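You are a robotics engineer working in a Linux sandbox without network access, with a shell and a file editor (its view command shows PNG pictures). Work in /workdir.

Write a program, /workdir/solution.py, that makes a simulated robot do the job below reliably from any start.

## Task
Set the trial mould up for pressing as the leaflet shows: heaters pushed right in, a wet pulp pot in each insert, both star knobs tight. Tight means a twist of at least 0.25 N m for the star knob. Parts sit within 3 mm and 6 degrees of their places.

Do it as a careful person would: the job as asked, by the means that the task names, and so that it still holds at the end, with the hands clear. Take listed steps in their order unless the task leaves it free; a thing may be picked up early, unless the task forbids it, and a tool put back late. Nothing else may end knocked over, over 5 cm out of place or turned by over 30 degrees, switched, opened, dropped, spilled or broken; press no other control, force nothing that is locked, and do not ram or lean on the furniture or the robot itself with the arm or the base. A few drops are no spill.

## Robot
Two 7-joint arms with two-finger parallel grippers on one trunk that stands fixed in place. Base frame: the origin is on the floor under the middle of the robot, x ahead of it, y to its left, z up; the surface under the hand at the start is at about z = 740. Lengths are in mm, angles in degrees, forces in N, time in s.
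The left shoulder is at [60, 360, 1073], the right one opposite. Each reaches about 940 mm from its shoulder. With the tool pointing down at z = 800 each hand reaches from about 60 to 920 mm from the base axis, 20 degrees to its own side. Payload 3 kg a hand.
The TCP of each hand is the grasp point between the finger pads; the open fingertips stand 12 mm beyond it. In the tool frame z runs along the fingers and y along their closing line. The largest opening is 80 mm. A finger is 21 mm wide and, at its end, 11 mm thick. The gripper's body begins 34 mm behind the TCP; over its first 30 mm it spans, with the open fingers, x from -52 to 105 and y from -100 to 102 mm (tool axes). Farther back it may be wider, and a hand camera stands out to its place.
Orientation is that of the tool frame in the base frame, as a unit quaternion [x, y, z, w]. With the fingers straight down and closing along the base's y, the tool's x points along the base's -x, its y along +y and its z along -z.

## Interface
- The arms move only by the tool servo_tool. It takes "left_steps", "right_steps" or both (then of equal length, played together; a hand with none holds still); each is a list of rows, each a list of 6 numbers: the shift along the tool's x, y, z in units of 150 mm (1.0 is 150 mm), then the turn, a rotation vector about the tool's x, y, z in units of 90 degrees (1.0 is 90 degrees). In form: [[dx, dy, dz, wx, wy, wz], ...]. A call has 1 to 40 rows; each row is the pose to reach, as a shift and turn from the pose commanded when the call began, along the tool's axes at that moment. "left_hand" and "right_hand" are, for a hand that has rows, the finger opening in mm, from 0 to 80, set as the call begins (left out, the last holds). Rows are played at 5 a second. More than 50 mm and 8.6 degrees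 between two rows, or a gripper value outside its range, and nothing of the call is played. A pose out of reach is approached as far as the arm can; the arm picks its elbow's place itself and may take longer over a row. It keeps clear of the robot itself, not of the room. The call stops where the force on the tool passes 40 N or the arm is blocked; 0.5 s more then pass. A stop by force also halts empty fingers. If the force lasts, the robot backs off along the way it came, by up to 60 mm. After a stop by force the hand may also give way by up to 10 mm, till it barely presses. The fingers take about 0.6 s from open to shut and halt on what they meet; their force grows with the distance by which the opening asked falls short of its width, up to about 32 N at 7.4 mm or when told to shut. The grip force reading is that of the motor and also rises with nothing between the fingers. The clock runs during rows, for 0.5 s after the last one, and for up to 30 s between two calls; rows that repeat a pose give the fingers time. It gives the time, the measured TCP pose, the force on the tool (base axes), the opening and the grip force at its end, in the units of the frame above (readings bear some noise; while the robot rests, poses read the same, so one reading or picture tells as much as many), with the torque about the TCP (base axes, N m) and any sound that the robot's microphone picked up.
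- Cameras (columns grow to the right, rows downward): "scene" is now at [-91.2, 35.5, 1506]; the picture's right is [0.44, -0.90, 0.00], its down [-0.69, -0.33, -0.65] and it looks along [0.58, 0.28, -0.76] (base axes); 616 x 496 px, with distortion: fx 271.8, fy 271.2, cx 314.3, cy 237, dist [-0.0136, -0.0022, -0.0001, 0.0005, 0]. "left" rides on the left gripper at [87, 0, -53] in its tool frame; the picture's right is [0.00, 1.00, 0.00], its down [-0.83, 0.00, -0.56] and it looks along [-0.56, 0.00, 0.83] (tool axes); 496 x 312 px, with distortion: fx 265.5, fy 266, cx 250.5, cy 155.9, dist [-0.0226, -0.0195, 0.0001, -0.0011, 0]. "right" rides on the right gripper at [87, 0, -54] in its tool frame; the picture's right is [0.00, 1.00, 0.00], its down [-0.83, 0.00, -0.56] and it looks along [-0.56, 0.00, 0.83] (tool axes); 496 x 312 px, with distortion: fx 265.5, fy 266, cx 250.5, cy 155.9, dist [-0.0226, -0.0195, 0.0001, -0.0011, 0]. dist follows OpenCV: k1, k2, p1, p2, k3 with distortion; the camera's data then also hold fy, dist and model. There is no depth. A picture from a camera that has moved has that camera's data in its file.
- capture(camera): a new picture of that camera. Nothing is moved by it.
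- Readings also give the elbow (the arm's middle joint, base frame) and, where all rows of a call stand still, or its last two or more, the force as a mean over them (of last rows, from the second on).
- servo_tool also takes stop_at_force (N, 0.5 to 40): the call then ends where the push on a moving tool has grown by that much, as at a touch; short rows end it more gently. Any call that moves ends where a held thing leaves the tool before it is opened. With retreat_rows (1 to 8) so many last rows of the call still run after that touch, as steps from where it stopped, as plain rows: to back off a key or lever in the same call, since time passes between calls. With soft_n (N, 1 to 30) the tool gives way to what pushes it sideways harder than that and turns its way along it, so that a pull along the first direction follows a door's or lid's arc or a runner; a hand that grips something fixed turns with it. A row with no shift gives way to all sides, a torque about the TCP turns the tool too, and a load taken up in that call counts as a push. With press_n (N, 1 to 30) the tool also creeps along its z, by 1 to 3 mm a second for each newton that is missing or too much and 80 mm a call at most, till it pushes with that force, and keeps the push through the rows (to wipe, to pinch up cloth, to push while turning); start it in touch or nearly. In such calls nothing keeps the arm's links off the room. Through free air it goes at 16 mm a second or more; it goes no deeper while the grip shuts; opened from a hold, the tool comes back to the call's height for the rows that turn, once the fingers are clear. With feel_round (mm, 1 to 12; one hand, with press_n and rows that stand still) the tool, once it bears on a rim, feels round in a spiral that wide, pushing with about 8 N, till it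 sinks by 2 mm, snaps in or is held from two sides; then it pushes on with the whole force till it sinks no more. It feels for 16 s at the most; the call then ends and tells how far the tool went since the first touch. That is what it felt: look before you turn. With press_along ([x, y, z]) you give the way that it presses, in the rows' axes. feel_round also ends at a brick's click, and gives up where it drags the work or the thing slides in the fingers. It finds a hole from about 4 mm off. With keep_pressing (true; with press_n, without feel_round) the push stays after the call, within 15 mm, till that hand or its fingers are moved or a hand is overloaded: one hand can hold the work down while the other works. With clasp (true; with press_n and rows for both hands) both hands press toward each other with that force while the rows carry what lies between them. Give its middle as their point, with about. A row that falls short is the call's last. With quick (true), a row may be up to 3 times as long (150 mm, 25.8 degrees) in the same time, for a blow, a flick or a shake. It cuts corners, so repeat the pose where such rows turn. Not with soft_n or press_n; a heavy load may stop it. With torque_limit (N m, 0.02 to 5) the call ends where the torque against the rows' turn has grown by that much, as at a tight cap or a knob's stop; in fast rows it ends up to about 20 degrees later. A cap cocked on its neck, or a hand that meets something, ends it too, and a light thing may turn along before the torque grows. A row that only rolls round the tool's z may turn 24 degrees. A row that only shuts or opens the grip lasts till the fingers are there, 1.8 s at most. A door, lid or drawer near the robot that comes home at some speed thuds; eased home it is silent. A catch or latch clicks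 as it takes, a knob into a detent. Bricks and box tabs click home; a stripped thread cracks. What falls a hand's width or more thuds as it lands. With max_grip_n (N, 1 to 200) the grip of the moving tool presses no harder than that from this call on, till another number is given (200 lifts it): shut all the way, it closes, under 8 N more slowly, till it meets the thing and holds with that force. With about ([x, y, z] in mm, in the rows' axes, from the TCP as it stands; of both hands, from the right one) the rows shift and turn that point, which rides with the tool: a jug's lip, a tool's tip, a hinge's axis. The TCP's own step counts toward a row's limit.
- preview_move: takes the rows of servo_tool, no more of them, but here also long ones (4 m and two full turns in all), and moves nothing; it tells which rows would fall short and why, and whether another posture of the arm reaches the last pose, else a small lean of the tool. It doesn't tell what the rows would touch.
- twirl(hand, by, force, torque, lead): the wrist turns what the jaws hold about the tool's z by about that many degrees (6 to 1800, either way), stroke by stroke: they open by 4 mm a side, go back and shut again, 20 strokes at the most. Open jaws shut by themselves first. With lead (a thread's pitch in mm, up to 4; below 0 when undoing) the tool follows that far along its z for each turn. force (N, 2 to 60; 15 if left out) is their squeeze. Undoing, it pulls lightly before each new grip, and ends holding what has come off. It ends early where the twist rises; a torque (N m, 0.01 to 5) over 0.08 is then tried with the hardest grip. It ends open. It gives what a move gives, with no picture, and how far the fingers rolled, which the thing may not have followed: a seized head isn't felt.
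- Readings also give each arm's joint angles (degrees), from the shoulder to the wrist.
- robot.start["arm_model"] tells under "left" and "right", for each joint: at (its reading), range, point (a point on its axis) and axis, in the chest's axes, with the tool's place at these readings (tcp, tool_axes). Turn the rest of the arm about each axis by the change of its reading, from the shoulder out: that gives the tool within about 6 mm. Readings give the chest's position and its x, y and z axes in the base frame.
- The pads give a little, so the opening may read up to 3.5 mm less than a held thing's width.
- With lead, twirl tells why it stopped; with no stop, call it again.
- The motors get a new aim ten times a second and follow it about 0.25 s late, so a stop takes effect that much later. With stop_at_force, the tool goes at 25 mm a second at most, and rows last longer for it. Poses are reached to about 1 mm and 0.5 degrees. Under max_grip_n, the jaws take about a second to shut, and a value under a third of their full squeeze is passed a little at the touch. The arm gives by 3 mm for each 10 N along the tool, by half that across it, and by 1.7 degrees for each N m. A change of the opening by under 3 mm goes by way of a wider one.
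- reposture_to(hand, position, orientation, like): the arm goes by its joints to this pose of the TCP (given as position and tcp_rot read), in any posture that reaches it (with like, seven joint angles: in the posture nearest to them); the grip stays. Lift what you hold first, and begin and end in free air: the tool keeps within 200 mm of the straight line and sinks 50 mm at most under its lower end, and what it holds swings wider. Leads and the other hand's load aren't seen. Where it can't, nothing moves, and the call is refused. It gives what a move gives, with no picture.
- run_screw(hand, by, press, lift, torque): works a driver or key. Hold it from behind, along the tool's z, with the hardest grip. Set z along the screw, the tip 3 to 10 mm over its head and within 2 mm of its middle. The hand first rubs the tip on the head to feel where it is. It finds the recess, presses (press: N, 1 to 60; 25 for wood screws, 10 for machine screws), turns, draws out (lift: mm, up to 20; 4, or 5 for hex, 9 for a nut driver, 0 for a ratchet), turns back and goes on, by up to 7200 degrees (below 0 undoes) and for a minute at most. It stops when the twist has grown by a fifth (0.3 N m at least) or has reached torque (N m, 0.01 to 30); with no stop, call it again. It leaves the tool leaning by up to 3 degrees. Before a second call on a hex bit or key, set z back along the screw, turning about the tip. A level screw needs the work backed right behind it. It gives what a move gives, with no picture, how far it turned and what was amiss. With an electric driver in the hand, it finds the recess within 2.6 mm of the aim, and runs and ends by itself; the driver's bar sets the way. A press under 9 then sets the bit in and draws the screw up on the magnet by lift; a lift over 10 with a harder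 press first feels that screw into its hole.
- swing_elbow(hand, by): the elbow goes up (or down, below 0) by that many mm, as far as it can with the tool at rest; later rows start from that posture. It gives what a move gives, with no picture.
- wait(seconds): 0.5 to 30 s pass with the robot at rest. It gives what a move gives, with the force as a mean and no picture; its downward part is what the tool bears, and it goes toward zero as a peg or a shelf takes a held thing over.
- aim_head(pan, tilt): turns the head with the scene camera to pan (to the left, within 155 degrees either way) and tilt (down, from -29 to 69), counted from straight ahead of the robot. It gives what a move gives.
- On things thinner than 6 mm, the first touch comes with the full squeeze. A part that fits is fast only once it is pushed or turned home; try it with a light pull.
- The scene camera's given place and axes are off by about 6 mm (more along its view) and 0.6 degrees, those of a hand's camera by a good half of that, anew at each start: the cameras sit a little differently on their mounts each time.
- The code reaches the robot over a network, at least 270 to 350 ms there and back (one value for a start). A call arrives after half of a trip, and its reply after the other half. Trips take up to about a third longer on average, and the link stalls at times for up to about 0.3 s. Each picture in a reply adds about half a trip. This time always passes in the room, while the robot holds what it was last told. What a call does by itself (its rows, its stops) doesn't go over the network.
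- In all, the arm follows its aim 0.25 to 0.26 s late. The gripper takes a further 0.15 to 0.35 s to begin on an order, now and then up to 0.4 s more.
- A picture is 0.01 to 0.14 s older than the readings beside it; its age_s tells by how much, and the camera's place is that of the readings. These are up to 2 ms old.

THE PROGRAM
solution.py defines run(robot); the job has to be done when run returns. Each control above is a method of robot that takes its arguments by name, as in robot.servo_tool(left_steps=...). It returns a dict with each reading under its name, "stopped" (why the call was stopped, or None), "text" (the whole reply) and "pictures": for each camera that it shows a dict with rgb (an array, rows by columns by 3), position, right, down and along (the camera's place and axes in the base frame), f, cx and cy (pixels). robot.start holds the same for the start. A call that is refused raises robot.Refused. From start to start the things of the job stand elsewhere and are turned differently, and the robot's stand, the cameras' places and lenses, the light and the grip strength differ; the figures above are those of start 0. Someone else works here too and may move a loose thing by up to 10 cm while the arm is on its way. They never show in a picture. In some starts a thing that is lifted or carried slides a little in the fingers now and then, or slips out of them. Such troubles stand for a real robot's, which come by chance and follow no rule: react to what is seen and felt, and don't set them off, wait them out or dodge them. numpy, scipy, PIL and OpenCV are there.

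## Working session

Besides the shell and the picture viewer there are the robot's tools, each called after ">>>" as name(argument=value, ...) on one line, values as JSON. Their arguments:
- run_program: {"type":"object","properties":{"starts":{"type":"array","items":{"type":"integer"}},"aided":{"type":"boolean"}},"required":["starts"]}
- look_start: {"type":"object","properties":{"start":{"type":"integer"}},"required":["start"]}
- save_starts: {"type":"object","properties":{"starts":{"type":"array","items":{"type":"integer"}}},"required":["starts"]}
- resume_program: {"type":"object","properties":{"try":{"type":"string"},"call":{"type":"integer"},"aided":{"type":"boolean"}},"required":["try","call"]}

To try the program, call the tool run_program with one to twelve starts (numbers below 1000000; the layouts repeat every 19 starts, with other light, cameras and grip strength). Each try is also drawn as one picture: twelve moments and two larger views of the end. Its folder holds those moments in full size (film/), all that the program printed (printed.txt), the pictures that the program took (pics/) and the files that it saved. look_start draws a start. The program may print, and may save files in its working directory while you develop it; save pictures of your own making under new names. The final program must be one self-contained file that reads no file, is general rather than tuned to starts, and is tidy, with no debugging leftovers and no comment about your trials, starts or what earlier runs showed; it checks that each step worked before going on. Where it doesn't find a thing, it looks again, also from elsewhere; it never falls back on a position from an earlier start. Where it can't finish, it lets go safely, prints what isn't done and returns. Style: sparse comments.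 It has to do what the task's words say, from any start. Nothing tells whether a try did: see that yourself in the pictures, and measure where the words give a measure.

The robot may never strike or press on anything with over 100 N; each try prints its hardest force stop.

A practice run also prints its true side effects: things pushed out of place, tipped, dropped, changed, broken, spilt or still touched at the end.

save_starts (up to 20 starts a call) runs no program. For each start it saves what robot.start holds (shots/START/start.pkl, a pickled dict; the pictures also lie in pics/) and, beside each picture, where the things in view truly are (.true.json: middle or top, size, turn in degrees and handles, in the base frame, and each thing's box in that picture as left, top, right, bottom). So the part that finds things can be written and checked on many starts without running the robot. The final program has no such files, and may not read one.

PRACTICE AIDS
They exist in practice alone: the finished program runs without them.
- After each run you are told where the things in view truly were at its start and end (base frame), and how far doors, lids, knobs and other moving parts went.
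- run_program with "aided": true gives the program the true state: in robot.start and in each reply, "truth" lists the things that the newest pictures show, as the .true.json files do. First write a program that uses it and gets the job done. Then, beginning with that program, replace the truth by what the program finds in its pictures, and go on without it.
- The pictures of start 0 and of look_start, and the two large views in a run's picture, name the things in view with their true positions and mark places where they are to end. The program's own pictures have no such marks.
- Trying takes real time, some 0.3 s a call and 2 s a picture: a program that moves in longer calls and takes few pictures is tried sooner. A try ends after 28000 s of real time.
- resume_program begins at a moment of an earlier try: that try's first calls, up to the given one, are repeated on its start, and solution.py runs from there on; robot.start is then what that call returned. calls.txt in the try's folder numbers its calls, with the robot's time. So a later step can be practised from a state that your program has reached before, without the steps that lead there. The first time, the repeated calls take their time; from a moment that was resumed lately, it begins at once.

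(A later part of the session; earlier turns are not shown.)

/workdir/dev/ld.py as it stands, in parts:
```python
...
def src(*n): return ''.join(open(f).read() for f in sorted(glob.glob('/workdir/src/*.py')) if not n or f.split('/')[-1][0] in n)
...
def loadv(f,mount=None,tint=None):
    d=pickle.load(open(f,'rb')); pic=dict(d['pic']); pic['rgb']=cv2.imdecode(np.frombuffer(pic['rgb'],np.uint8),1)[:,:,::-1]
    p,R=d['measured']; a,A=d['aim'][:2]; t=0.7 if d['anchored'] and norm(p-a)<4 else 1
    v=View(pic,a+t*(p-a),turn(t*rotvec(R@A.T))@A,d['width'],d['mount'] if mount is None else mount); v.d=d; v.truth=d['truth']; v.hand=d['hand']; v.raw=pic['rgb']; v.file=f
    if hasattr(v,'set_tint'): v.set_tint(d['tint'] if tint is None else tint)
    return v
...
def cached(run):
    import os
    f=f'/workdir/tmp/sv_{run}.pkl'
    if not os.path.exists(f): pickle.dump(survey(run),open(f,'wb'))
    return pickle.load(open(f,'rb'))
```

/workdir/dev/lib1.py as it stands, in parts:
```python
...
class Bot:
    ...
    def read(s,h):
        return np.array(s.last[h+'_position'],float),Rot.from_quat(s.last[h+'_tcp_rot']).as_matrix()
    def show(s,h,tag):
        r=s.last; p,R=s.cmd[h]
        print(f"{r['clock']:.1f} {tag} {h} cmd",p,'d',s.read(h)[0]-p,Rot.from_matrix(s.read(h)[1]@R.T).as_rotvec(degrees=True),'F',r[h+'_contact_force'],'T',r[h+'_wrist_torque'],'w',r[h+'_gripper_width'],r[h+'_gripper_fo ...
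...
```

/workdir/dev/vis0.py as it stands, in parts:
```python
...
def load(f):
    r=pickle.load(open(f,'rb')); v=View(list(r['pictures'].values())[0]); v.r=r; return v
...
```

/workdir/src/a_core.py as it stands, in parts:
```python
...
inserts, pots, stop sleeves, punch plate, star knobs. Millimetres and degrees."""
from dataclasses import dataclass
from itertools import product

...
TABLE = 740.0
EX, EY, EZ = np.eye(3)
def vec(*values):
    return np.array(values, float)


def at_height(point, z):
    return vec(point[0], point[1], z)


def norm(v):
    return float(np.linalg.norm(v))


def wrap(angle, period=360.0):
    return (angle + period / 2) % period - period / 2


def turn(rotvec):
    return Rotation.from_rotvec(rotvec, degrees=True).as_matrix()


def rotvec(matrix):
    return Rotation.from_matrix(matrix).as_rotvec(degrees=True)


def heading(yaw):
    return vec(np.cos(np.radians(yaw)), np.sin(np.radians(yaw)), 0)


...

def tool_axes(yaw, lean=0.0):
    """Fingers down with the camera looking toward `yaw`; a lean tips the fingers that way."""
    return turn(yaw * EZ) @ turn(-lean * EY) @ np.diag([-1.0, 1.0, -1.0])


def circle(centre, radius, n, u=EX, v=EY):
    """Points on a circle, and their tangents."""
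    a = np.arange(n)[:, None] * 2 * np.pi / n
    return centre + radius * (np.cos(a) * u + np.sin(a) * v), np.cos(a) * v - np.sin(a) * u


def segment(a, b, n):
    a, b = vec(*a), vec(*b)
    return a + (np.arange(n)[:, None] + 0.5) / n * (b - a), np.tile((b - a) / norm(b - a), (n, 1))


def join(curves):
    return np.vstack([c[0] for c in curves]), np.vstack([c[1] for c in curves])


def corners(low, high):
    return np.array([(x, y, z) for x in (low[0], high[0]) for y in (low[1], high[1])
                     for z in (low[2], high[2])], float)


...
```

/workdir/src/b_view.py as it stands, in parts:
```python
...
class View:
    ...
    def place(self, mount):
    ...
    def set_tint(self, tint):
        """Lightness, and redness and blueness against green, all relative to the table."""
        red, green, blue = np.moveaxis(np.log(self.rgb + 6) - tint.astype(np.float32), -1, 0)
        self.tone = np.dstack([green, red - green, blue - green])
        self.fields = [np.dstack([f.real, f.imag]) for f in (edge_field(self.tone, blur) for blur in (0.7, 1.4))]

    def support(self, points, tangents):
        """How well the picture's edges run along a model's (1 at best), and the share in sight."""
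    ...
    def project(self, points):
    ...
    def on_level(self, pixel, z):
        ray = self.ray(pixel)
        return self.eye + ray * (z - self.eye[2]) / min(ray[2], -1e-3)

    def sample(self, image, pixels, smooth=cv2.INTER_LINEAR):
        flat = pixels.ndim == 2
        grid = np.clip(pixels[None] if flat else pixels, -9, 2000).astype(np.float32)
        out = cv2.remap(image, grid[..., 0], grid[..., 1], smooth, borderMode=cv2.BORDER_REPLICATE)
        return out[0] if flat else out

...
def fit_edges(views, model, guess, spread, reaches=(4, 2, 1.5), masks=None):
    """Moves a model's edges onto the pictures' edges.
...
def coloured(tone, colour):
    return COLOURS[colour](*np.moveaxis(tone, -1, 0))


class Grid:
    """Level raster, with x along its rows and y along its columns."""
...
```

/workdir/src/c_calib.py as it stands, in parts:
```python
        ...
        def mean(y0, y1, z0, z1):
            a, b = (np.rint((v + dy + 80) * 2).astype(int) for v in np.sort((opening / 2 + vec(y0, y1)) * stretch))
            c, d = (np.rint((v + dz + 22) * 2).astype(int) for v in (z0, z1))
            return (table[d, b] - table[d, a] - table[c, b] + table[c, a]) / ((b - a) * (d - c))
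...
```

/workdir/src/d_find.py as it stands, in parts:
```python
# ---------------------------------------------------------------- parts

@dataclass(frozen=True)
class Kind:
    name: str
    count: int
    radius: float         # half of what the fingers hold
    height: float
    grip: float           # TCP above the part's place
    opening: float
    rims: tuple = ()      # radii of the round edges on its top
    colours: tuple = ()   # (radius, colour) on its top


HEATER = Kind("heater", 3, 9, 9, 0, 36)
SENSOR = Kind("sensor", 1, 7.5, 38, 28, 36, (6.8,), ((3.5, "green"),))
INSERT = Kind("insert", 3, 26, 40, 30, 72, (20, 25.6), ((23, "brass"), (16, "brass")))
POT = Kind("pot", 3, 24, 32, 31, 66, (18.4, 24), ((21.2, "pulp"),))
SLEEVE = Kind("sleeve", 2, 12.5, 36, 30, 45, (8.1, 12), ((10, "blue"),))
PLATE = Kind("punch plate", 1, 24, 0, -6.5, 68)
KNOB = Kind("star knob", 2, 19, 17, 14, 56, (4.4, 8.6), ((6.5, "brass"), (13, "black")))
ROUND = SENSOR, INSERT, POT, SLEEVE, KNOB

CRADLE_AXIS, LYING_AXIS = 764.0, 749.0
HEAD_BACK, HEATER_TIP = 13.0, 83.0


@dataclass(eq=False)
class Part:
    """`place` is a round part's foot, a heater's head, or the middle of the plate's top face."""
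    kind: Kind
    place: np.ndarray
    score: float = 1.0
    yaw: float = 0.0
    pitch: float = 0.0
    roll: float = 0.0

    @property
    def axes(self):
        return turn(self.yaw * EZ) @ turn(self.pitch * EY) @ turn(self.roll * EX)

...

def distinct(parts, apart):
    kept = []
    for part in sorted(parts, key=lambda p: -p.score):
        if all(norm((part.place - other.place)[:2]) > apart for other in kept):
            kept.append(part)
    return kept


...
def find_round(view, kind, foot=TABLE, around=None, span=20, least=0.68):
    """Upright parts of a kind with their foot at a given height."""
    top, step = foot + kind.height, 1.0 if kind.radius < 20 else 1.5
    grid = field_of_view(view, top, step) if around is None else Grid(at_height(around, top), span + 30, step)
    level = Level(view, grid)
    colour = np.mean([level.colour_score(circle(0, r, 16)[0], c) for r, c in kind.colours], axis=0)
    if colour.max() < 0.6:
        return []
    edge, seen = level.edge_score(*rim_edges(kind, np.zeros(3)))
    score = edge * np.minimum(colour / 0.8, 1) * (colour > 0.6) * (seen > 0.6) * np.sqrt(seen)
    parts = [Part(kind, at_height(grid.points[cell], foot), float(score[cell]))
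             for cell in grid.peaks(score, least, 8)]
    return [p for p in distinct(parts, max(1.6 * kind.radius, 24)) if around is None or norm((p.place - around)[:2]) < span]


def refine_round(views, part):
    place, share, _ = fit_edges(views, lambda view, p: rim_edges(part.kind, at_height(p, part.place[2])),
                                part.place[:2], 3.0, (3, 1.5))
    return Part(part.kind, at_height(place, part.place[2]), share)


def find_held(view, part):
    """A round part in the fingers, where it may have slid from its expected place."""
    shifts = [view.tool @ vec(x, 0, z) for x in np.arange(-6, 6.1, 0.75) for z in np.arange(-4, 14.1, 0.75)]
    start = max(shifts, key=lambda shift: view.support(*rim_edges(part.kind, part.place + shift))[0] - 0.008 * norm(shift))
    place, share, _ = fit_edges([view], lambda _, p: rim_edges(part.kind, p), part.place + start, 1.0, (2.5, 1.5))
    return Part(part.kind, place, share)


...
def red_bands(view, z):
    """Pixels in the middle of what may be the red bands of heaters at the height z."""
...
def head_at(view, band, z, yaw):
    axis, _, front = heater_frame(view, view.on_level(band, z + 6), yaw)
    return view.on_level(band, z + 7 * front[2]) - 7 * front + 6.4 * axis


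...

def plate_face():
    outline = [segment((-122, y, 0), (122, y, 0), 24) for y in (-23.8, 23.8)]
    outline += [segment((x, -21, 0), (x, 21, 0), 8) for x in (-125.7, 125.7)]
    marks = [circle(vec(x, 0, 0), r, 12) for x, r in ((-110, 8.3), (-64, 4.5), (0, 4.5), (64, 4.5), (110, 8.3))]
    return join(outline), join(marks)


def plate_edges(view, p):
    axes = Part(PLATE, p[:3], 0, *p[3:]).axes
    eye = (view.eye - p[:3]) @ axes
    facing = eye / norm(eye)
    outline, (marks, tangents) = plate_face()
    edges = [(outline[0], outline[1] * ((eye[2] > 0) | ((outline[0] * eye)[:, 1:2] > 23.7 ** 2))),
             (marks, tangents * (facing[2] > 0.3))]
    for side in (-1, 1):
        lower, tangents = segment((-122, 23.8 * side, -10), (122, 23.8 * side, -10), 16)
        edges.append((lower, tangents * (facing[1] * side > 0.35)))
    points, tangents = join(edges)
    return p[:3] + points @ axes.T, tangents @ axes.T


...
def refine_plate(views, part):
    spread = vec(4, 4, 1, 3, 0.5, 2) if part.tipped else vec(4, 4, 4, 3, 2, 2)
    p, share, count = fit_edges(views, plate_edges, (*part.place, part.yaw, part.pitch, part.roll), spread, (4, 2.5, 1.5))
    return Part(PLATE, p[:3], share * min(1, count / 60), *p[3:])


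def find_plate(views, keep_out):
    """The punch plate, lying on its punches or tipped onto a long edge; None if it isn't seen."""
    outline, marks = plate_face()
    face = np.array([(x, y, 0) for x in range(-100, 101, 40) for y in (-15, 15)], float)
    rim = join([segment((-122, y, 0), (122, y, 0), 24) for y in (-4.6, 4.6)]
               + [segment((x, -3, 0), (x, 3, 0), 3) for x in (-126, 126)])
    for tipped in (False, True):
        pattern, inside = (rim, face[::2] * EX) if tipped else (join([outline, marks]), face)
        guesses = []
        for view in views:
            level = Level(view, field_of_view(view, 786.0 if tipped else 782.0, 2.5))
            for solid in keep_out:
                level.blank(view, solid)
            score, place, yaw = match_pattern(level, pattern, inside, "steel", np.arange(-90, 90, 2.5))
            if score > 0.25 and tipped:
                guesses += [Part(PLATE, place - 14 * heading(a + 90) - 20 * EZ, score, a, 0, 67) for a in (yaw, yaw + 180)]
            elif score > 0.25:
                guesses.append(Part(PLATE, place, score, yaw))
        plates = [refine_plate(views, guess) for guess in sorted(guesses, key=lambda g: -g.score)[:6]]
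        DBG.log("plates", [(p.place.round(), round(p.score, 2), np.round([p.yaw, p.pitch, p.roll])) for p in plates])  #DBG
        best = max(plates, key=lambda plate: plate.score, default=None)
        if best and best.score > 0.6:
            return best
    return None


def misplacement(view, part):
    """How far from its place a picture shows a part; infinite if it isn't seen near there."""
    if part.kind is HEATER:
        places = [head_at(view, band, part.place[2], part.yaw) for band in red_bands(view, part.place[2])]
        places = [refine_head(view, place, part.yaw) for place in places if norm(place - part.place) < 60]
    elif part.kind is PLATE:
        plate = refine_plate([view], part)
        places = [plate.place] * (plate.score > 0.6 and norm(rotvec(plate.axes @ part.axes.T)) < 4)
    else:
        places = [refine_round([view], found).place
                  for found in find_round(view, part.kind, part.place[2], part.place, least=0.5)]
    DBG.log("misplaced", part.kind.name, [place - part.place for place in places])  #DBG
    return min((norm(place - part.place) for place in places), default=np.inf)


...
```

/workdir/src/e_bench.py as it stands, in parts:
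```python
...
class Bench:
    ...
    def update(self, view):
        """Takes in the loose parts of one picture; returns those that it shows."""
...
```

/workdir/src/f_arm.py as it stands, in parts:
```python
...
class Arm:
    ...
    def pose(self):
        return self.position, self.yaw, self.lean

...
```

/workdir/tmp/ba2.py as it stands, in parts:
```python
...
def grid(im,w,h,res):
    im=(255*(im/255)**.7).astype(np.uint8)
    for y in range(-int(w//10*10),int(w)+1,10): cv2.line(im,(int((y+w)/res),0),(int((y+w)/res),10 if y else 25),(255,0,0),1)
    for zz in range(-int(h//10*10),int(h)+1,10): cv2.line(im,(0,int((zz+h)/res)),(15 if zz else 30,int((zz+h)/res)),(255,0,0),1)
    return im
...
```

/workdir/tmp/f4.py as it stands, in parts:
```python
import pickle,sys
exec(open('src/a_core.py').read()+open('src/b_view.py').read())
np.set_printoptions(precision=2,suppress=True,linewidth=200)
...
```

View /workdir/tmp/m.png

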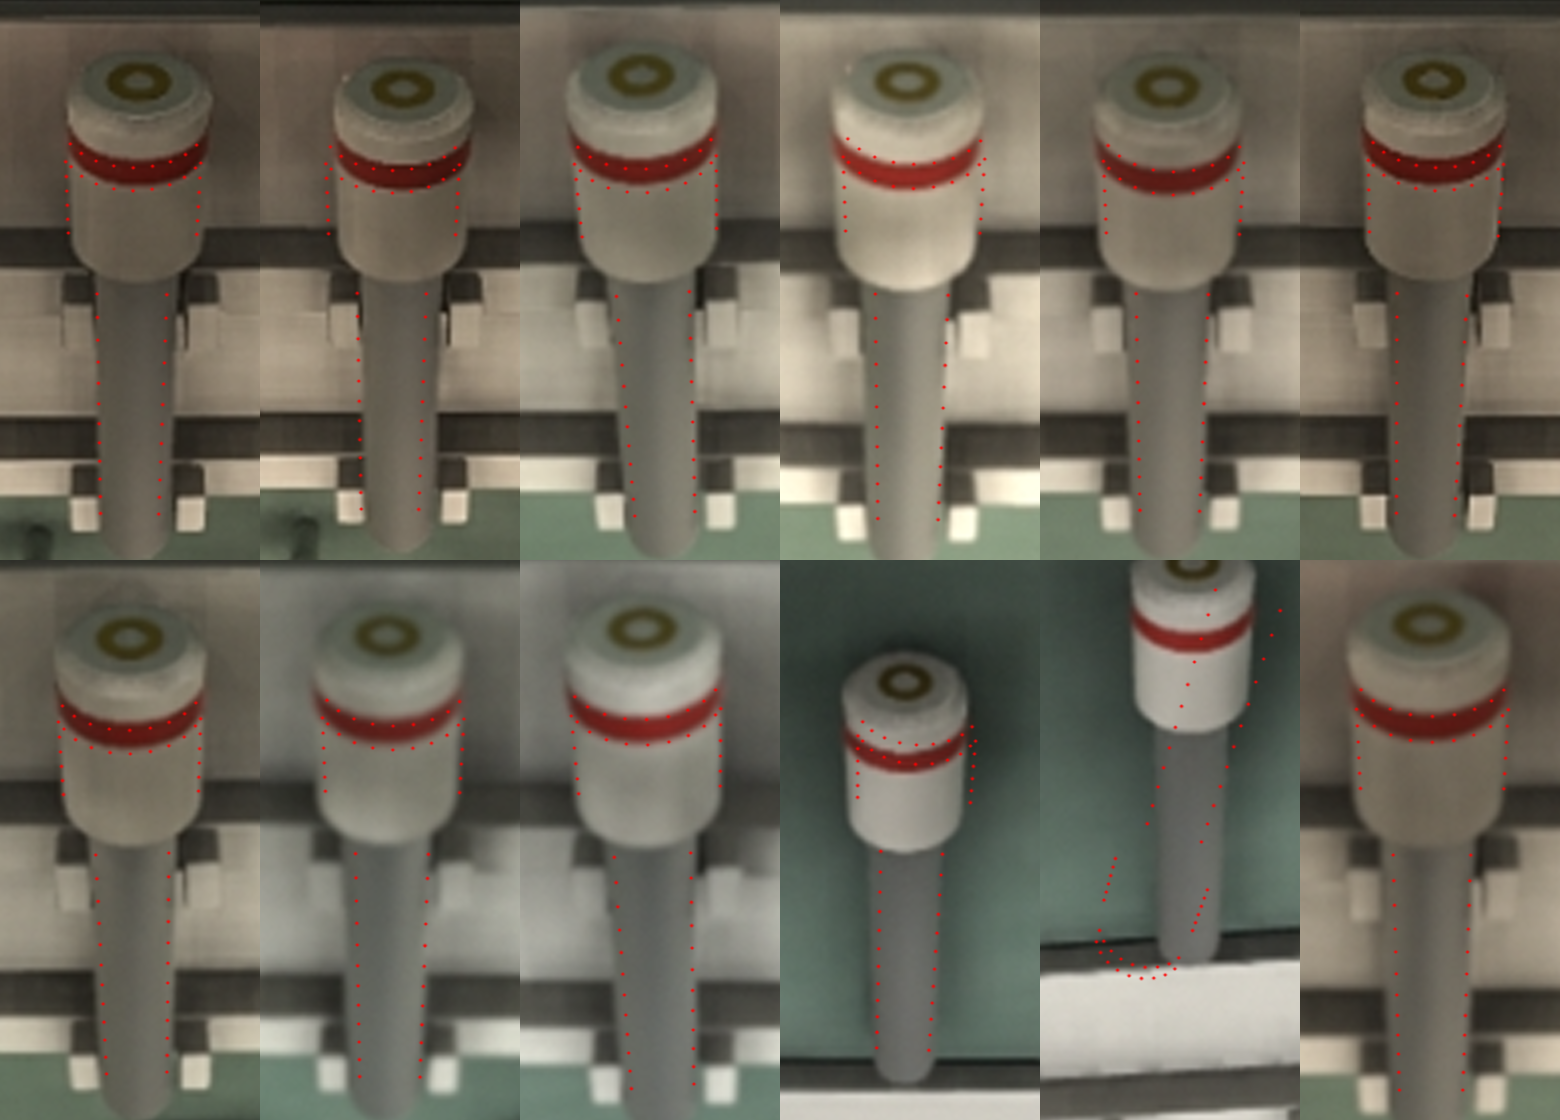

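```bash
cd /workdir; cat > tmp/h3.py <<'E'
exec(open('/workdir/dev/ld.py').read()); exec(src())
np.set_printoptions(precision=2,suppress=True,linewidth=200)
L=pickle.load(open('tmp/heater_close.pkl','rb'))
G=dict(rh=9,rs=6,b0=-8.2,b1=-4.6,rb=9.1,f=13,tip=83,rt=5.6)
def axis_frame(view, point, axis):
    side = np.cross(axis, view.eye - point); side /= norm(side)
    return side, np.cross(side, axis)
def hedges(view,p,G=G):
    head=p[:3]; axis=turn(p[3]*EZ)@turn(p[4]*EY)@EX
    side,front=axis_frame(view,head,axis)
    dist=(view.eye-head)@front
    edges=[]
    for a,b,r,n in ((-10,12,G['rh'],10),(20,78,G['rs'],14)):
        c=r/dist
        edges+=[segment(head+a*axis+r*(s*np.sqrt(1-c*c)*side+c*front),head+b*axis+r*(s*np.sqrt(1-c*c)*side+c*front),n) for s in(-1,1)]
    angles = np.radians(np.linspace(-60, 60, 9))[:, None]
    for along,r in ((G['b0'],G['rb']),(G['b1'],G['rb']),(G['f'],G['rh']),(G['tip'],G['rt'])):
        edges.append((head + along * axis + r * (np.cos(angles) * front + np.sin(angles) * side), np.cos(angles) * side - np.sin(angles) * front))
    return join(edges)
def truth(v):
    t=min((t for t in v.truth if 'heater' in t['name']),key=lambda t:norm(t['centre']-v.tcp-35*heading(v.d['aim'][2]))); y=t['yaw']+90; p=np.radians(t['tilt']-90)
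    return np.r_[vec(*t['centre'])-35*(heading(y)*np.cos(p)+np.sin(p)*EZ),y,90-t['tilt']]
if __name__=='__main__':
    V=[loadv(f) for f in L]; V=[v for v in V if abs(wrap(truth(v)[3]-v.d['aim'][2]))<15]
    # shape fit with the true height
    keys=list(G); R=[]
    for v in V[::2]:
        t=truth(v)
        m=lambda view,q: hedges(view,np.r_[q[:2],t[2],q[2],t[4]],dict(zip(keys,q[3:])))
        q,sh,c=fit_edges([v],m,np.r_[t[:2],t[3],list(G.values())],np.r_[3,3,2,[.5]*6,2,.5],(4,2.5,1.5,1.5))
        R.append(np.r_[q[3:],sh])
    R=np.array(R); print(keys,np.median(R,0),R.std(0))
E
python3 tmp/h3.py
```

```text
['rh', 'rs', 'b0', 'b1', 'rb', 'f', 'tip', 'rt'] [ 8.87  6.   -8.14 -4.35  9.22 12.69 82.13  5.51  0.95] [0.08 0.08 0.07 0.05 0.04 0.03 0.77 0.09 0.04]
```

```bash
cd /workdir; cat > tmp/h4.py <<'E'
exec(open('tmp/h3.py').read().split("if __name__")[0])
G.update(rh=8.87,rs=6,b0=-8.14,b1=-4.35,rb=9.22,f=12.7,tip=82.1,rt=5.5)
V=[loadv(f) for f in L]; V=[v for v in V if abs(wrap(truth(v)[3]-v.d['aim'][2]))<15]
R=[]
t0=time.time()
for v in V:
    t=truth(v)
    band=min(red_bands(v,756),key=lambda b:norm(v.on_level(b,t[2])-t[:3]))
    c=[]
    for z in (749,757,765,773):
        for pitch in(-10,0,10):
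            s,p=max(((v.support(*hedges(v,p))[0],tuple(p)) for p in (np.r_[head_at(v,band,z,a),a,pitch] for a in v.d['aim'][2]+np.arange(-12,13,3))))
            c.append((s,p))
    c.sort(reverse=True)
    F=[fit_edges([v],hedges,p,vec(5,5,6,4,6),(3,2,1.5)) for s,p in c[:3]]
    p,sh,n=max(F,key=lambda f:f[1])
    e=p-t; e[3]=wrap(e[3]); R.append(np.r_[e,sh])
    if abs(t[2]-764)>2 or abs(e[2])>3 or abs(e[4])>3: print(v.file[5:],t[2:],e,sh)
R=np.array(R); print(len(R),R.mean(0),R.std(0),R[:,5].min(),(time.time()-t0)/len(V))
E
python3 tmp/h4.py
```

```text
021_start19/v065.pkl [764.   3.   0.] [ 2.18  1.4  -3.72  0.32 -0.77] 0.9642857142857143
023_start30/v039.pkl [749.22 -12.     2.  ] [-0.75 -0.98 -0.79  1.5  -0.32] 0.9404761904761905
023_start30/v040.pkl [749.22 -12.     2.  ] [ 1.81 -2.02 -1.46  1.51 -1.53] 0.8928571428571429
023_start30/v054.pkl [749.22 -12.     2.  ] [ 1.46  0.15 -2.55 -1.26 -1.38] 0.9404761904761905
023_start30/v055.pkl [749.22 -12.     2.  ] [ 0.07 -0.25 -1.41 -1.23 -0.99] 0.9166666666666666
023_start30/v084.pkl [749.22 -14.     2.  ] [-0.5   0.42 -1.85 -0.87 -0.33] 0.9523809523809523
023_start30/v085.pkl [749.22 -14.     2.  ] [ 1.27  0.15 -2.6  -1.03 -0.44] 0.9285714285714286
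023_start32/v029.pkl [749.22  -1.     2.  ] [ 0.29 -1.79 -0.27  1.81  0.77] 0.9523809523809523
023_start32/v030.pkl [749.22  -1.     2.  ] [ 0.38 -0.86  0.05  1.82  0.52] 0.9523809523809523
023_start32/v046.pkl [749.22  -2.     2.  ] [-1.11 -0.99 -0.73  1.59  0.87] 0.9642857142857143
023_start32/v047.pkl [749.22  -2.     2.  ] [-1.19 -1.29 -0.58  1.59  0.74] 0.9642857142857143
023_start32/v061.pkl [749.22  13.     2.  ] [-0.57 -0.48 -0.04  0.49  0.66] 0.9404761904761905
023_start32/v062.pkl [749.22  13.     2.  ] [-0.12 -1.05 -0.01  0.42  0.4 ] 0.9523809523809523
023_start37/v038.pkl [758.32  24.   -11.  ] [-0.65 -0.24  0.44 -1.57  0.45] 0.8928571428571429
023_start37/v054.pkl [749.22  -1.     2.  ] [-0.25 -0.42  0.1   0.82  0.74] 0.9285714285714286
68 [-0.27 -0.2  -0.69  0.07 -0.19  0.95] [0.95 0.68 0.99 0.63 0.49 0.03] 0.8333333333333334 0.23828030333799474
```

```bash
cd /workdir; mkdir -p old && cp -r src old/src_023 && python3 - <<'E'
import re
p='src/a_core.py'; s=open(p).read()
a=s.index('def tool_axes'); b=s.index('def circle')
s=s[:a]+'''def tool_axes(yaw, lean=0.0, roll=0.0):
    """Fingers down with the camera looking toward `yaw`; a lean tips them that way, a roll to its left."""
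    return Rotation.from_euler("ZXY", (yaw, roll, -lean), degrees=True).as_matrix() * (-1, 1, -1)


def tool_angles(axes):
    yaw, roll, pitch = Rotation.from_matrix(axes * (-1, 1, -1)).as_euler("ZXY", degrees=True)
    return vec(yaw, -pitch, roll)


def shifted(pose, shift):
    """A pose is x, y, z, yaw, lean and roll."""
    return np.r_[pose[:3] + shift, pose[3:]]


'''+s[b:]
s=s.replace("from dataclasses import dataclass\n","from dataclasses import dataclass, replace\n")
open(p,'w').write(s)

p='src/d_find.py'; s=open(p).read()
a=s.index('# -----'); b=s.index('def distinct')
s='''# ---------------------------------------------------------------- parts

@dataclass(frozen=True)
class Kind:
    name: str
    count: int
    radius: float         # half of what the fingers hold
    height: float
    grip: float           # TCP above the part's place
    opening: float
    flanks: tuple = ()    # straight runs of a turned part: from (along, radius) to (along, radius)
    arcs: tuple = ()      # (along, radius) of the edges round it
    rims: tuple = ()      # radii of the round edges on its top
    colours: tuple = ()   # (radius, colour) on its top


HEATER = Kind("heater", 3, 9, 9, 3.5, 36, ((-13, 8.87, 12.7, 8.87), (13, 6, 82, 6)),
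              ((-8.14, 9.22), (-4.35, 9.22), (12.7, 8.87), (82.1, 5.5)))
SENSOR = Kind("sensor", 1, 7.5, 38, 28, 36, ((0, 3, 11, 3), (11, 7, 38, 7)), ((11, 7), (38, 6.8)),
              (6.8,), ((3.5, "green"),))
INSERT = Kind("insert", 3, 26, 40, 30, 72, ((0, 26, 40, 26),), ((0, 25.6), (40, 25.6)),
              (20, 25.6), ((23, "brass"), (16, "brass")))
POT = Kind("pot", 3, 24, 32, 31, 66, ((0, 15, 29, 20), (29, 24, 32, 24)), ((0, 15), (32, 24)),
           (18.4, 24), ((21.2, "pulp"),))
SLEEVE = Kind("sleeve", 2, 12.5, 36, 30, 45, ((0, 12.2, 36, 12.2),), ((0, 12), (36, 12)),
              (8.1, 12), ((10, "blue"),))
PLATE = Kind("punch plate", 1, 24, 0, -6.5, 62)
KNOB = Kind("star knob", 2, 19, 17, 14, 56, ((0, 19, 17, 19),), (), (4.4, 8.6), ((6.5, "brass"), (13, "black")))
ROUND = SENSOR, INSERT, POT, SLEEVE, KNOB

CRADLE_AXIS = 764.0
PUNCH_DEPTH, PUNCH_TIP = 39.0, 12.0


@dataclass(eq=False)
class Part:
    """`place` is a round part's foot, a heater's head, or the middle of the plate's top face."""
    kind: Kind
    place: np.ndarray
    yaw: float = 0.0
    pitch: float = 0.0
    roll: float = 0.0
    score: float = 1.0

    @property
    def axes(self):
        return Rotation.from_euler("ZYX", (self.yaw, self.pitch, self.roll), degrees=True).as_matrix()

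    @property
    def axis(self):
        return self.axes[:, 2 if self.kind in ROUND else 0]

    @property
    def middle(self):
        return self.place + self.axis * (self.kind.height / 2 if self.kind in ROUND else 0)

    @property
    def tipped(self):
        return self.axes[2, 2] < 0.85

    def rings(self, margin=0.0, spacing=100.0):
        u, v = (self.axes[:, :2] if self.kind in ROUND else self.axes[:, 1:]).T
        stations = [station for a, ra, b, rb in self.kind.flanks
                    for station in np.linspace((a - margin, ra), (b + margin, rb), int((b - a) / spacing) + 2)]
        return np.vstack([circle(self.place + along * self.axis, r + margin, 8 + 4 * int(r / 6), u, v)[0]
                          for along, r in stations])

    def solid(self, margin=0.0):
        """Points whose hull holds the part."""
        if self.kind is not PLATE:
            return self.rings(margin)
        x, y = 126 + margin, 24 + margin
        tips = corners((-77, -PUNCH_TIP, -PUNCH_DEPTH), (77, PUNCH_TIP, -PUNCH_DEPTH))
        return self.place + np.vstack([corners((-x, -y, -10 - margin), (x, y, margin)), tips]) @ self.axes.T

    def top(self):
        """Points all over the part's upper side."""
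        if self.kind is HEATER or self.kind in ROUND and self.tipped:
            return self.rings(spacing=8)
        if self.kind is PLATE:
            face = Grid(np.zeros(3), (126, 24), 6).points.reshape(-1, 3)
            tips = [circle(vec(x, 0, -PUNCH_DEPTH), PUNCH_TIP, 8)[0] for x in (-64, 0, 64)]
            points = np.vstack([face, face - 10 * EZ, *tips])
        else:
            points = np.vstack([circle(self.kind.height * EZ, r, int(1.5 * r) + 4)[0]
                                for r in np.arange(self.kind.radius, 0, -7)])
        return self.place + points @ self.axes.T

    def on_table(self):
        return replace(self, place=self.place + (TABLE - self.solid()[:, 2].min()) * EZ)


'''+s[b:]
s=s.replace("if all(norm((part.place - other.place)[:2]) > apart for other in kept):","if all(norm((part.middle - other.middle)[:2]) > apart for other in kept):")
s=s.replace("Part(kind, at_height(grid.points[cell], foot), float(score[cell]))","Part(kind, at_height(grid.points[cell], foot), score=float(score[cell]))")
s=s.replace("return Part(part.kind, at_height(place, part.place[2]), share)","return Part(part.kind, at_height(place, part.place[2]), score=share)")
a=s.index('def find_held'); b=s.index('def plate_face')
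s=s[:a]+'''def facing_frame(view, point, axis):
    """Across an axis as the camera sees it, and from the axis toward the camera."""
    side = np.cross(axis, view.eye - point)
    side /= norm(side)
    return side, np.cross(side, axis)


def outline(view, part, length=np.inf):
    """The edges of a turned part that lies on its side, up to a length along it."""
    kind, axis = part.kind, part.axis
    side, front = facing_frame(view, part.place, axis)
    distance, along = (view.eye - part.place) @ np.c_[front, axis]
    edges = []
    for (a, ra, b, rb), sign in product(kind.flanks, (-1, 1)):
        out = sign * np.sqrt(1 - min(rb / distance, 1) ** 2) * side + rb / distance * front
        if b < length:
            edges.append(segment(part.place + (a + 1) * axis + ra * out, part.place + (b - 1) * axis + rb * out,
                                 min(14, int((b - a) / 2.5) + 1)))
    angles = np.radians(np.linspace(-60, 60, 9))[:, None]
    edges += [(part.place + station * axis + r * (np.cos(angles) * front + np.sin(angles) * side),
               np.cos(angles) * side - np.sin(angles) * front) for station, r in kind.arcs if station < length]
    for r in kind.rims:
        points, tangents = circle(part.place + kind.height * axis, r, 12, side, front)
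        edges.append((points, tangents * (along - kind.height > 0.3 * distance)))
    return join(edges)


def refine_lying(view, part, spread, length=np.inf):
    """Fits place, yaw and pitch, within the given uncertainties."""
    p, share, _ = fit_edges([view], lambda _, q: outline(view, Part(part.kind, q[:3], *q[3:]), length),
                            (*part.place, part.yaw, part.pitch), vec(*spread), (3, 2, 1.5))
    return Part(part.kind, p[:3], *p[3:], score=share)


def blobs(view, mask, z, least, most):
    """The middle pixels of patches whose area, if they are at the height z, is within bounds."""
    _, _, stats, centres = cv2.connectedComponentsWithStats(mask * view.clear)
    for area, pixel in zip(stats[1:, cv2.CC_STAT_AREA], centres[1:]):
        distance = norm(view.on_level(pixel, z) - view.eye)
        if distance < 480 and least < area * (distance / view.focal[0]) ** 2 < most:
            yield pixel


def rate_heater(view, heater, length=np.inf):
    score, seen = view.support(*outline(view, heater, length))
    front = facing_frame(view, heater.place, heater.axis)[1]
    tone = view.sample(view.tone, view.project(heater.place + 9 * front + vec(-6.3, 0, 4, 8)[:, None] * heater.axis))
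    white = coloured(tone[1:], "pale") & (tone[1:, 0] > tone[0, 0] + 0.15)
    return float(score * seen * white.mean())


def find_heaters(view):
    """Heaters, by their red bands. Only from close by do their height and pitch show."""
    def guess(z, yaw, pitch=0.0):
        front = facing_frame(view, view.on_level(band, z + 6), heading(yaw))[1]
        heater = Part(HEATER, view.on_level(band, z + 7 * front[2]) - 7 * front + 6.3 * heading(yaw), yaw, pitch)
        return replace(heater, score=rate_heater(view, heater))

    found, redness = [], view.tone[..., 1]
    bands = coloured(view.tone, "red") & (redness > 0.6 * ndimage.maximum_filter(redness, 13))
    for band in blobs(view, bands, CRADLE_AXIS + 6, 12, 170):
        rough = max((guess(CRADLE_AXIS, yaw) for yaw in range(-180, 180, 6)), key=lambda heater: heater.score)
        if rough.score < 0.2:
            continue
        close = norm(rough.place - view.eye) < 185
        attitudes = product((749, 757, 765, 773), (-10, 0, 10)) if close else [(CRADLE_AXIS, 0)]
        guesses = [max((guess(z, rough.yaw + yaw, pitch) for yaw in range(-9, 10, 3)), key=lambda heater: heater.score)
                   for z, pitch in attitudes]
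        fits = [refine_lying(view, heater, (5, 5, 6, 4, 6) if close else (3, 3, 0.1, 3, 0.1))
                for heater in sorted(guesses, key=lambda heater: -heater.score)[:3]]
        best = max(fits, key=lambda heater: heater.score)
        found.append(replace(best, score=rate_heater(view, best)))
    return distinct([heater for heater in found if heater.score > 0.42], 15)


def find_lying(view, kind):
    """Round parts that have fallen over on the table."""
    return []


'''+s[b:]
s=s.replace("axes = Part(PLATE, p[:3], 0, *p[3:]).axes","axes = Part(PLATE, p[:3], *p[3:]).axes")
s=s.replace("return Part(PLATE, p[:3], share * min(1, count / 60), *p[3:])","return Part(PLATE, p[:3], *p[3:], score=share * min(1, count / 60))")
s=s.replace("Part(PLATE, place - 14 * heading(a + 90) - 20 * EZ, score, a, 0, 67)","Part(PLATE, place - 14 * heading(a + 90) - 20 * EZ, a, 0, 67, score)")
s=s.replace("guesses.append(Part(PLATE, place, score, yaw))","guesses.append(Part(PLATE, place, yaw, score=score))")
s=s.replace("    outline, (marks, tangents) = plate_face()\n    edges = [(outline[0], outline[1] * ((eye[2] > 0) | ((outline[0] * eye)[:, 1:2] > 23.7 ** 2))),","    border, (marks, tangents) = plate_face()\n    edges = [(border[0], border[1] * ((eye[2] > 0) | ((border[0] * eye)[:, 1:2] > 23.7 ** 2))),")
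s=s.replace("""    outline = [segment((-122, y, 0), (122, y, 0), 24) for y in (-23.8, 23.8)]
    outline += [""","""    border = [segment((-122, y, 0), (122, y, 0), 24) for y in (-23.8, 23.8)]
    border += [""").replace("return join(outline), join(marks)","return join(border), join(marks)").replace("    outline, marks = plate_face()\n","").replace("(join([outline, marks]), face)","(join(plate_face()), face)")
a=s.index('    if part.kind is HEATER:\n        places = [head_at'); b=s.index('    else:\n        places = [refine_round')
s=s[:a]+'''    if part.kind is HEATER:
        drawn = [replace(part, place=part.place - out * part.axis) for out in np.arange(-2.0, 72.0)]
        best = max(drawn, key=lambda heater: rate_heater(view, heater, 13))
        best = refine_lying(view, best, (2, 2, 0.1, 0.1, 0.1), 13)
        places = [best.place] if rate_heater(view, best, 13) > 0.4 else []
    elif part.kind is PLATE:
        plate = refine_plate([view], part)
        places = [plate.place] if plate.score > 0.6 and norm(rotvec(plate.axes @ part.axes.T)) < 4 else []
'''+s[b:]
open(p,'w').write(s)
E
cat > tmp/a2.py <<'E'
exec(open('dev/ld.py').read()); exec(src('a','b','c','d'))
np.set_printoptions(precision=2,suppress=True,linewidth=200)
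def tr(t):
    y=t['yaw']+90; p=np.radians(t['tilt']-90)
    return np.r_[vec(*t['centre'])-35*(heading(y)*np.cos(p)+np.sin(p)*EZ),y,90-t['tilt']]
def ev(v,T):
    out=[]
    T=[tr(t) for t in T if 'heater' in t['name'] and 'cradle' not in t['name']]
    for p in find_heaters(v):
        if not T: continue
        t=min(T,key=lambda t:norm(t[:3]-p.place))
        out.append((*(p.place-t[:3]),wrap(p.yaw-t[3]),p.pitch-t[4],p.score,norm(p.place-v.eye)))
    return out
R=[];t0=time.time(); miss=0
for f in pickle.load(open('tmp/heater_close.pkl','rb')):
    v=loadv(f); e=ev(v,v.truth); R+=e
    if not any(x[-1]<160 for x in e): print('miss',f)
R=np.array(R); ok=np.abs(R[:,:3]).max(1)<8; print(len(R),(time.time()-t0)/72,R[ok].mean(0),R[ok].std(0),R[ok,5].min()); print(R[~ok])
R=[];t0=time.time()
for s in range(19,29):
    V,T=cached(f'020_start{s}'); n=[]
    for v in V: v.set_tint(v.tint); e=ev(v,T); R+=e; n.append(len(e))
    print(s,n)
R=np.array(R); ok=(np.abs(R[:,:3]).max(1)<8)&(abs(R[:,3])<10); print(len(R),(time.time()-t0)/10,R[ok].mean(0),R[ok].std(0),np.abs(R[ok]).max(0),np.percentile(R[ok,5],[0,10,50])); print(R[~ok])
E
python3 tmp/a2.py
```

```text
miss runs/023_start30/v055.pkl
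miss runs/023_start30/v070.pkl
miss runs/023_start30/v085.pkl
141 0.68177573217286 [  0.27  -0.15  -1.27   0.1   -0.31   0.57 150.97] [ 1.13  1.03  1.23  0.79  0.5   0.11 19.34] 0.4202557882338356
[[ -63.54   27.3    -1.66 -168.12   -0.23    0.74  155.42]
 [ -61.     27.77   -1.43 -168.18   -0.42    0.73  162.86]
 [ -69.31   12.44   -0.1   179.28    0.9     0.8   149.83]
 [ -69.88   12.8     0.04  179.36    0.76    0.79  158.49]]
19 [1, 1, 1, 1, 0, 0, 0, 0, 0, 3, 0, 1]
20 [0, 0, 0, 3, 0, 2, 0, 2, 0, 3, 0, 0]
21 [0, 1, 0, 3, 0, 0, 0, 0, 0, 3, 0, 3]
22 [0, 1, 0, 2, 0, 0, 0, 0, 0, 3, 0, 2]
23 [0, 3, 0, 0, 0, 0, 0, 0, 0, 0, 0, 3]
24 [0, 2, 0, 2, 0, 0, 0, 0, 0, 3, 0, 3]
25 [2, 1, 2, 1, 0, 0, 0, 0, 0, 3, 0, 1]
26 [0, 2, 0, 3, 0, 0, 0, 0, 0, 3, 0, 2]
27 [0, 3, 0, 3, 0, 0, 0, 0, 0, 3, 0, 3]
28 [0, 0, 0, 3, 0, 0, 0, 1, 0, 3, 0, 0]
91 2.203709363937378 [  0.27  -0.22  -0.     0.53   0.     0.57 355.  ] [ 0.99  1.07  0.    2.11  0.    0.06 31.45] [  2.47   4.36   0.01   9.23   0.01   0.7  424.52] [0.43 0.49 0.57]
[]
```

```bash
cd /workdir; sed -i 's/if heater.score > 0.42\], 15)/if heater.score > 0.25], 15)/' src/d_find.py; sed -i 's/x\[-1\]<160/x[-1]<175/' tmp/a2.py; python3 tmp/a2.py
```

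```text
160 0.6307062341107262 [  0.11  -0.07  -1.2    0.73  -0.3    0.55 158.  ] [ 1.33  1.18  1.25  2.9   0.51  0.12 29.68] 0.28517643391930175
[[ -63.54   27.3    -1.66 -168.12   -0.23    0.74  155.42]
 [ -61.     27.77   -1.43 -168.18   -0.42    0.73  162.86]
 [ -69.31   12.44   -0.1   179.28    0.9     0.8   149.83]
 [ -69.88   12.8     0.04  179.36    0.76    0.79  158.49]]
19 [1, 2, 1, 1, 0, 0, 0, 0, 0, 3, 0, 1]
20 [0, 0, 0, 3, 0, 3, 0, 2, 0, 3, 0, 0]
21 [0, 1, 0, 3, 0, 0, 0, 0, 0, 3, 0, 3]
22 [0, 1, 0, 3, 0, 0, 0, 0, 0, 3, 0, 3]
23 [0, 3, 0, 0, 0, 0, 0, 0, 0, 0, 0, 3]
24 [0, 3, 0, 2, 1, 0, 0, 0, 0, 3, 0, 3]
25 [2, 1, 2, 1, 0, 0, 0, 0, 0, 3, 0, 2]
26 [0, 3, 1, 3, 0, 0, 0, 0, 0, 3, 0, 3]
27 [0, 3, 0, 3, 0, 0, 0, 0, 0, 3, 0, 3]
28 [0, 0, 0, 3, 0, 0, 0, 1, 0, 3, 0, 1]
102 2.1291122913360594 [  0.22  -0.19  -0.     0.28   0.     0.55 355.61] [ 1.02  1.24  0.    2.44  0.    0.08 32.54] [  2.47   5.63   0.01   9.39   0.01   0.7  444.74] [0.25 0.45 0.56]
[[ 174.7   161.46   -0.     47.38   -0.      0.29  472.04]
 [  -1.27   -9.      0.     -1.19   -0.      0.39  419.76]
 [ 339.66   18.55   -0.    -94.45   -0.      0.27  465.85]
 [ 339.92  122.81    0.   -101.61   -0.      0.25  467.2 ]]
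```

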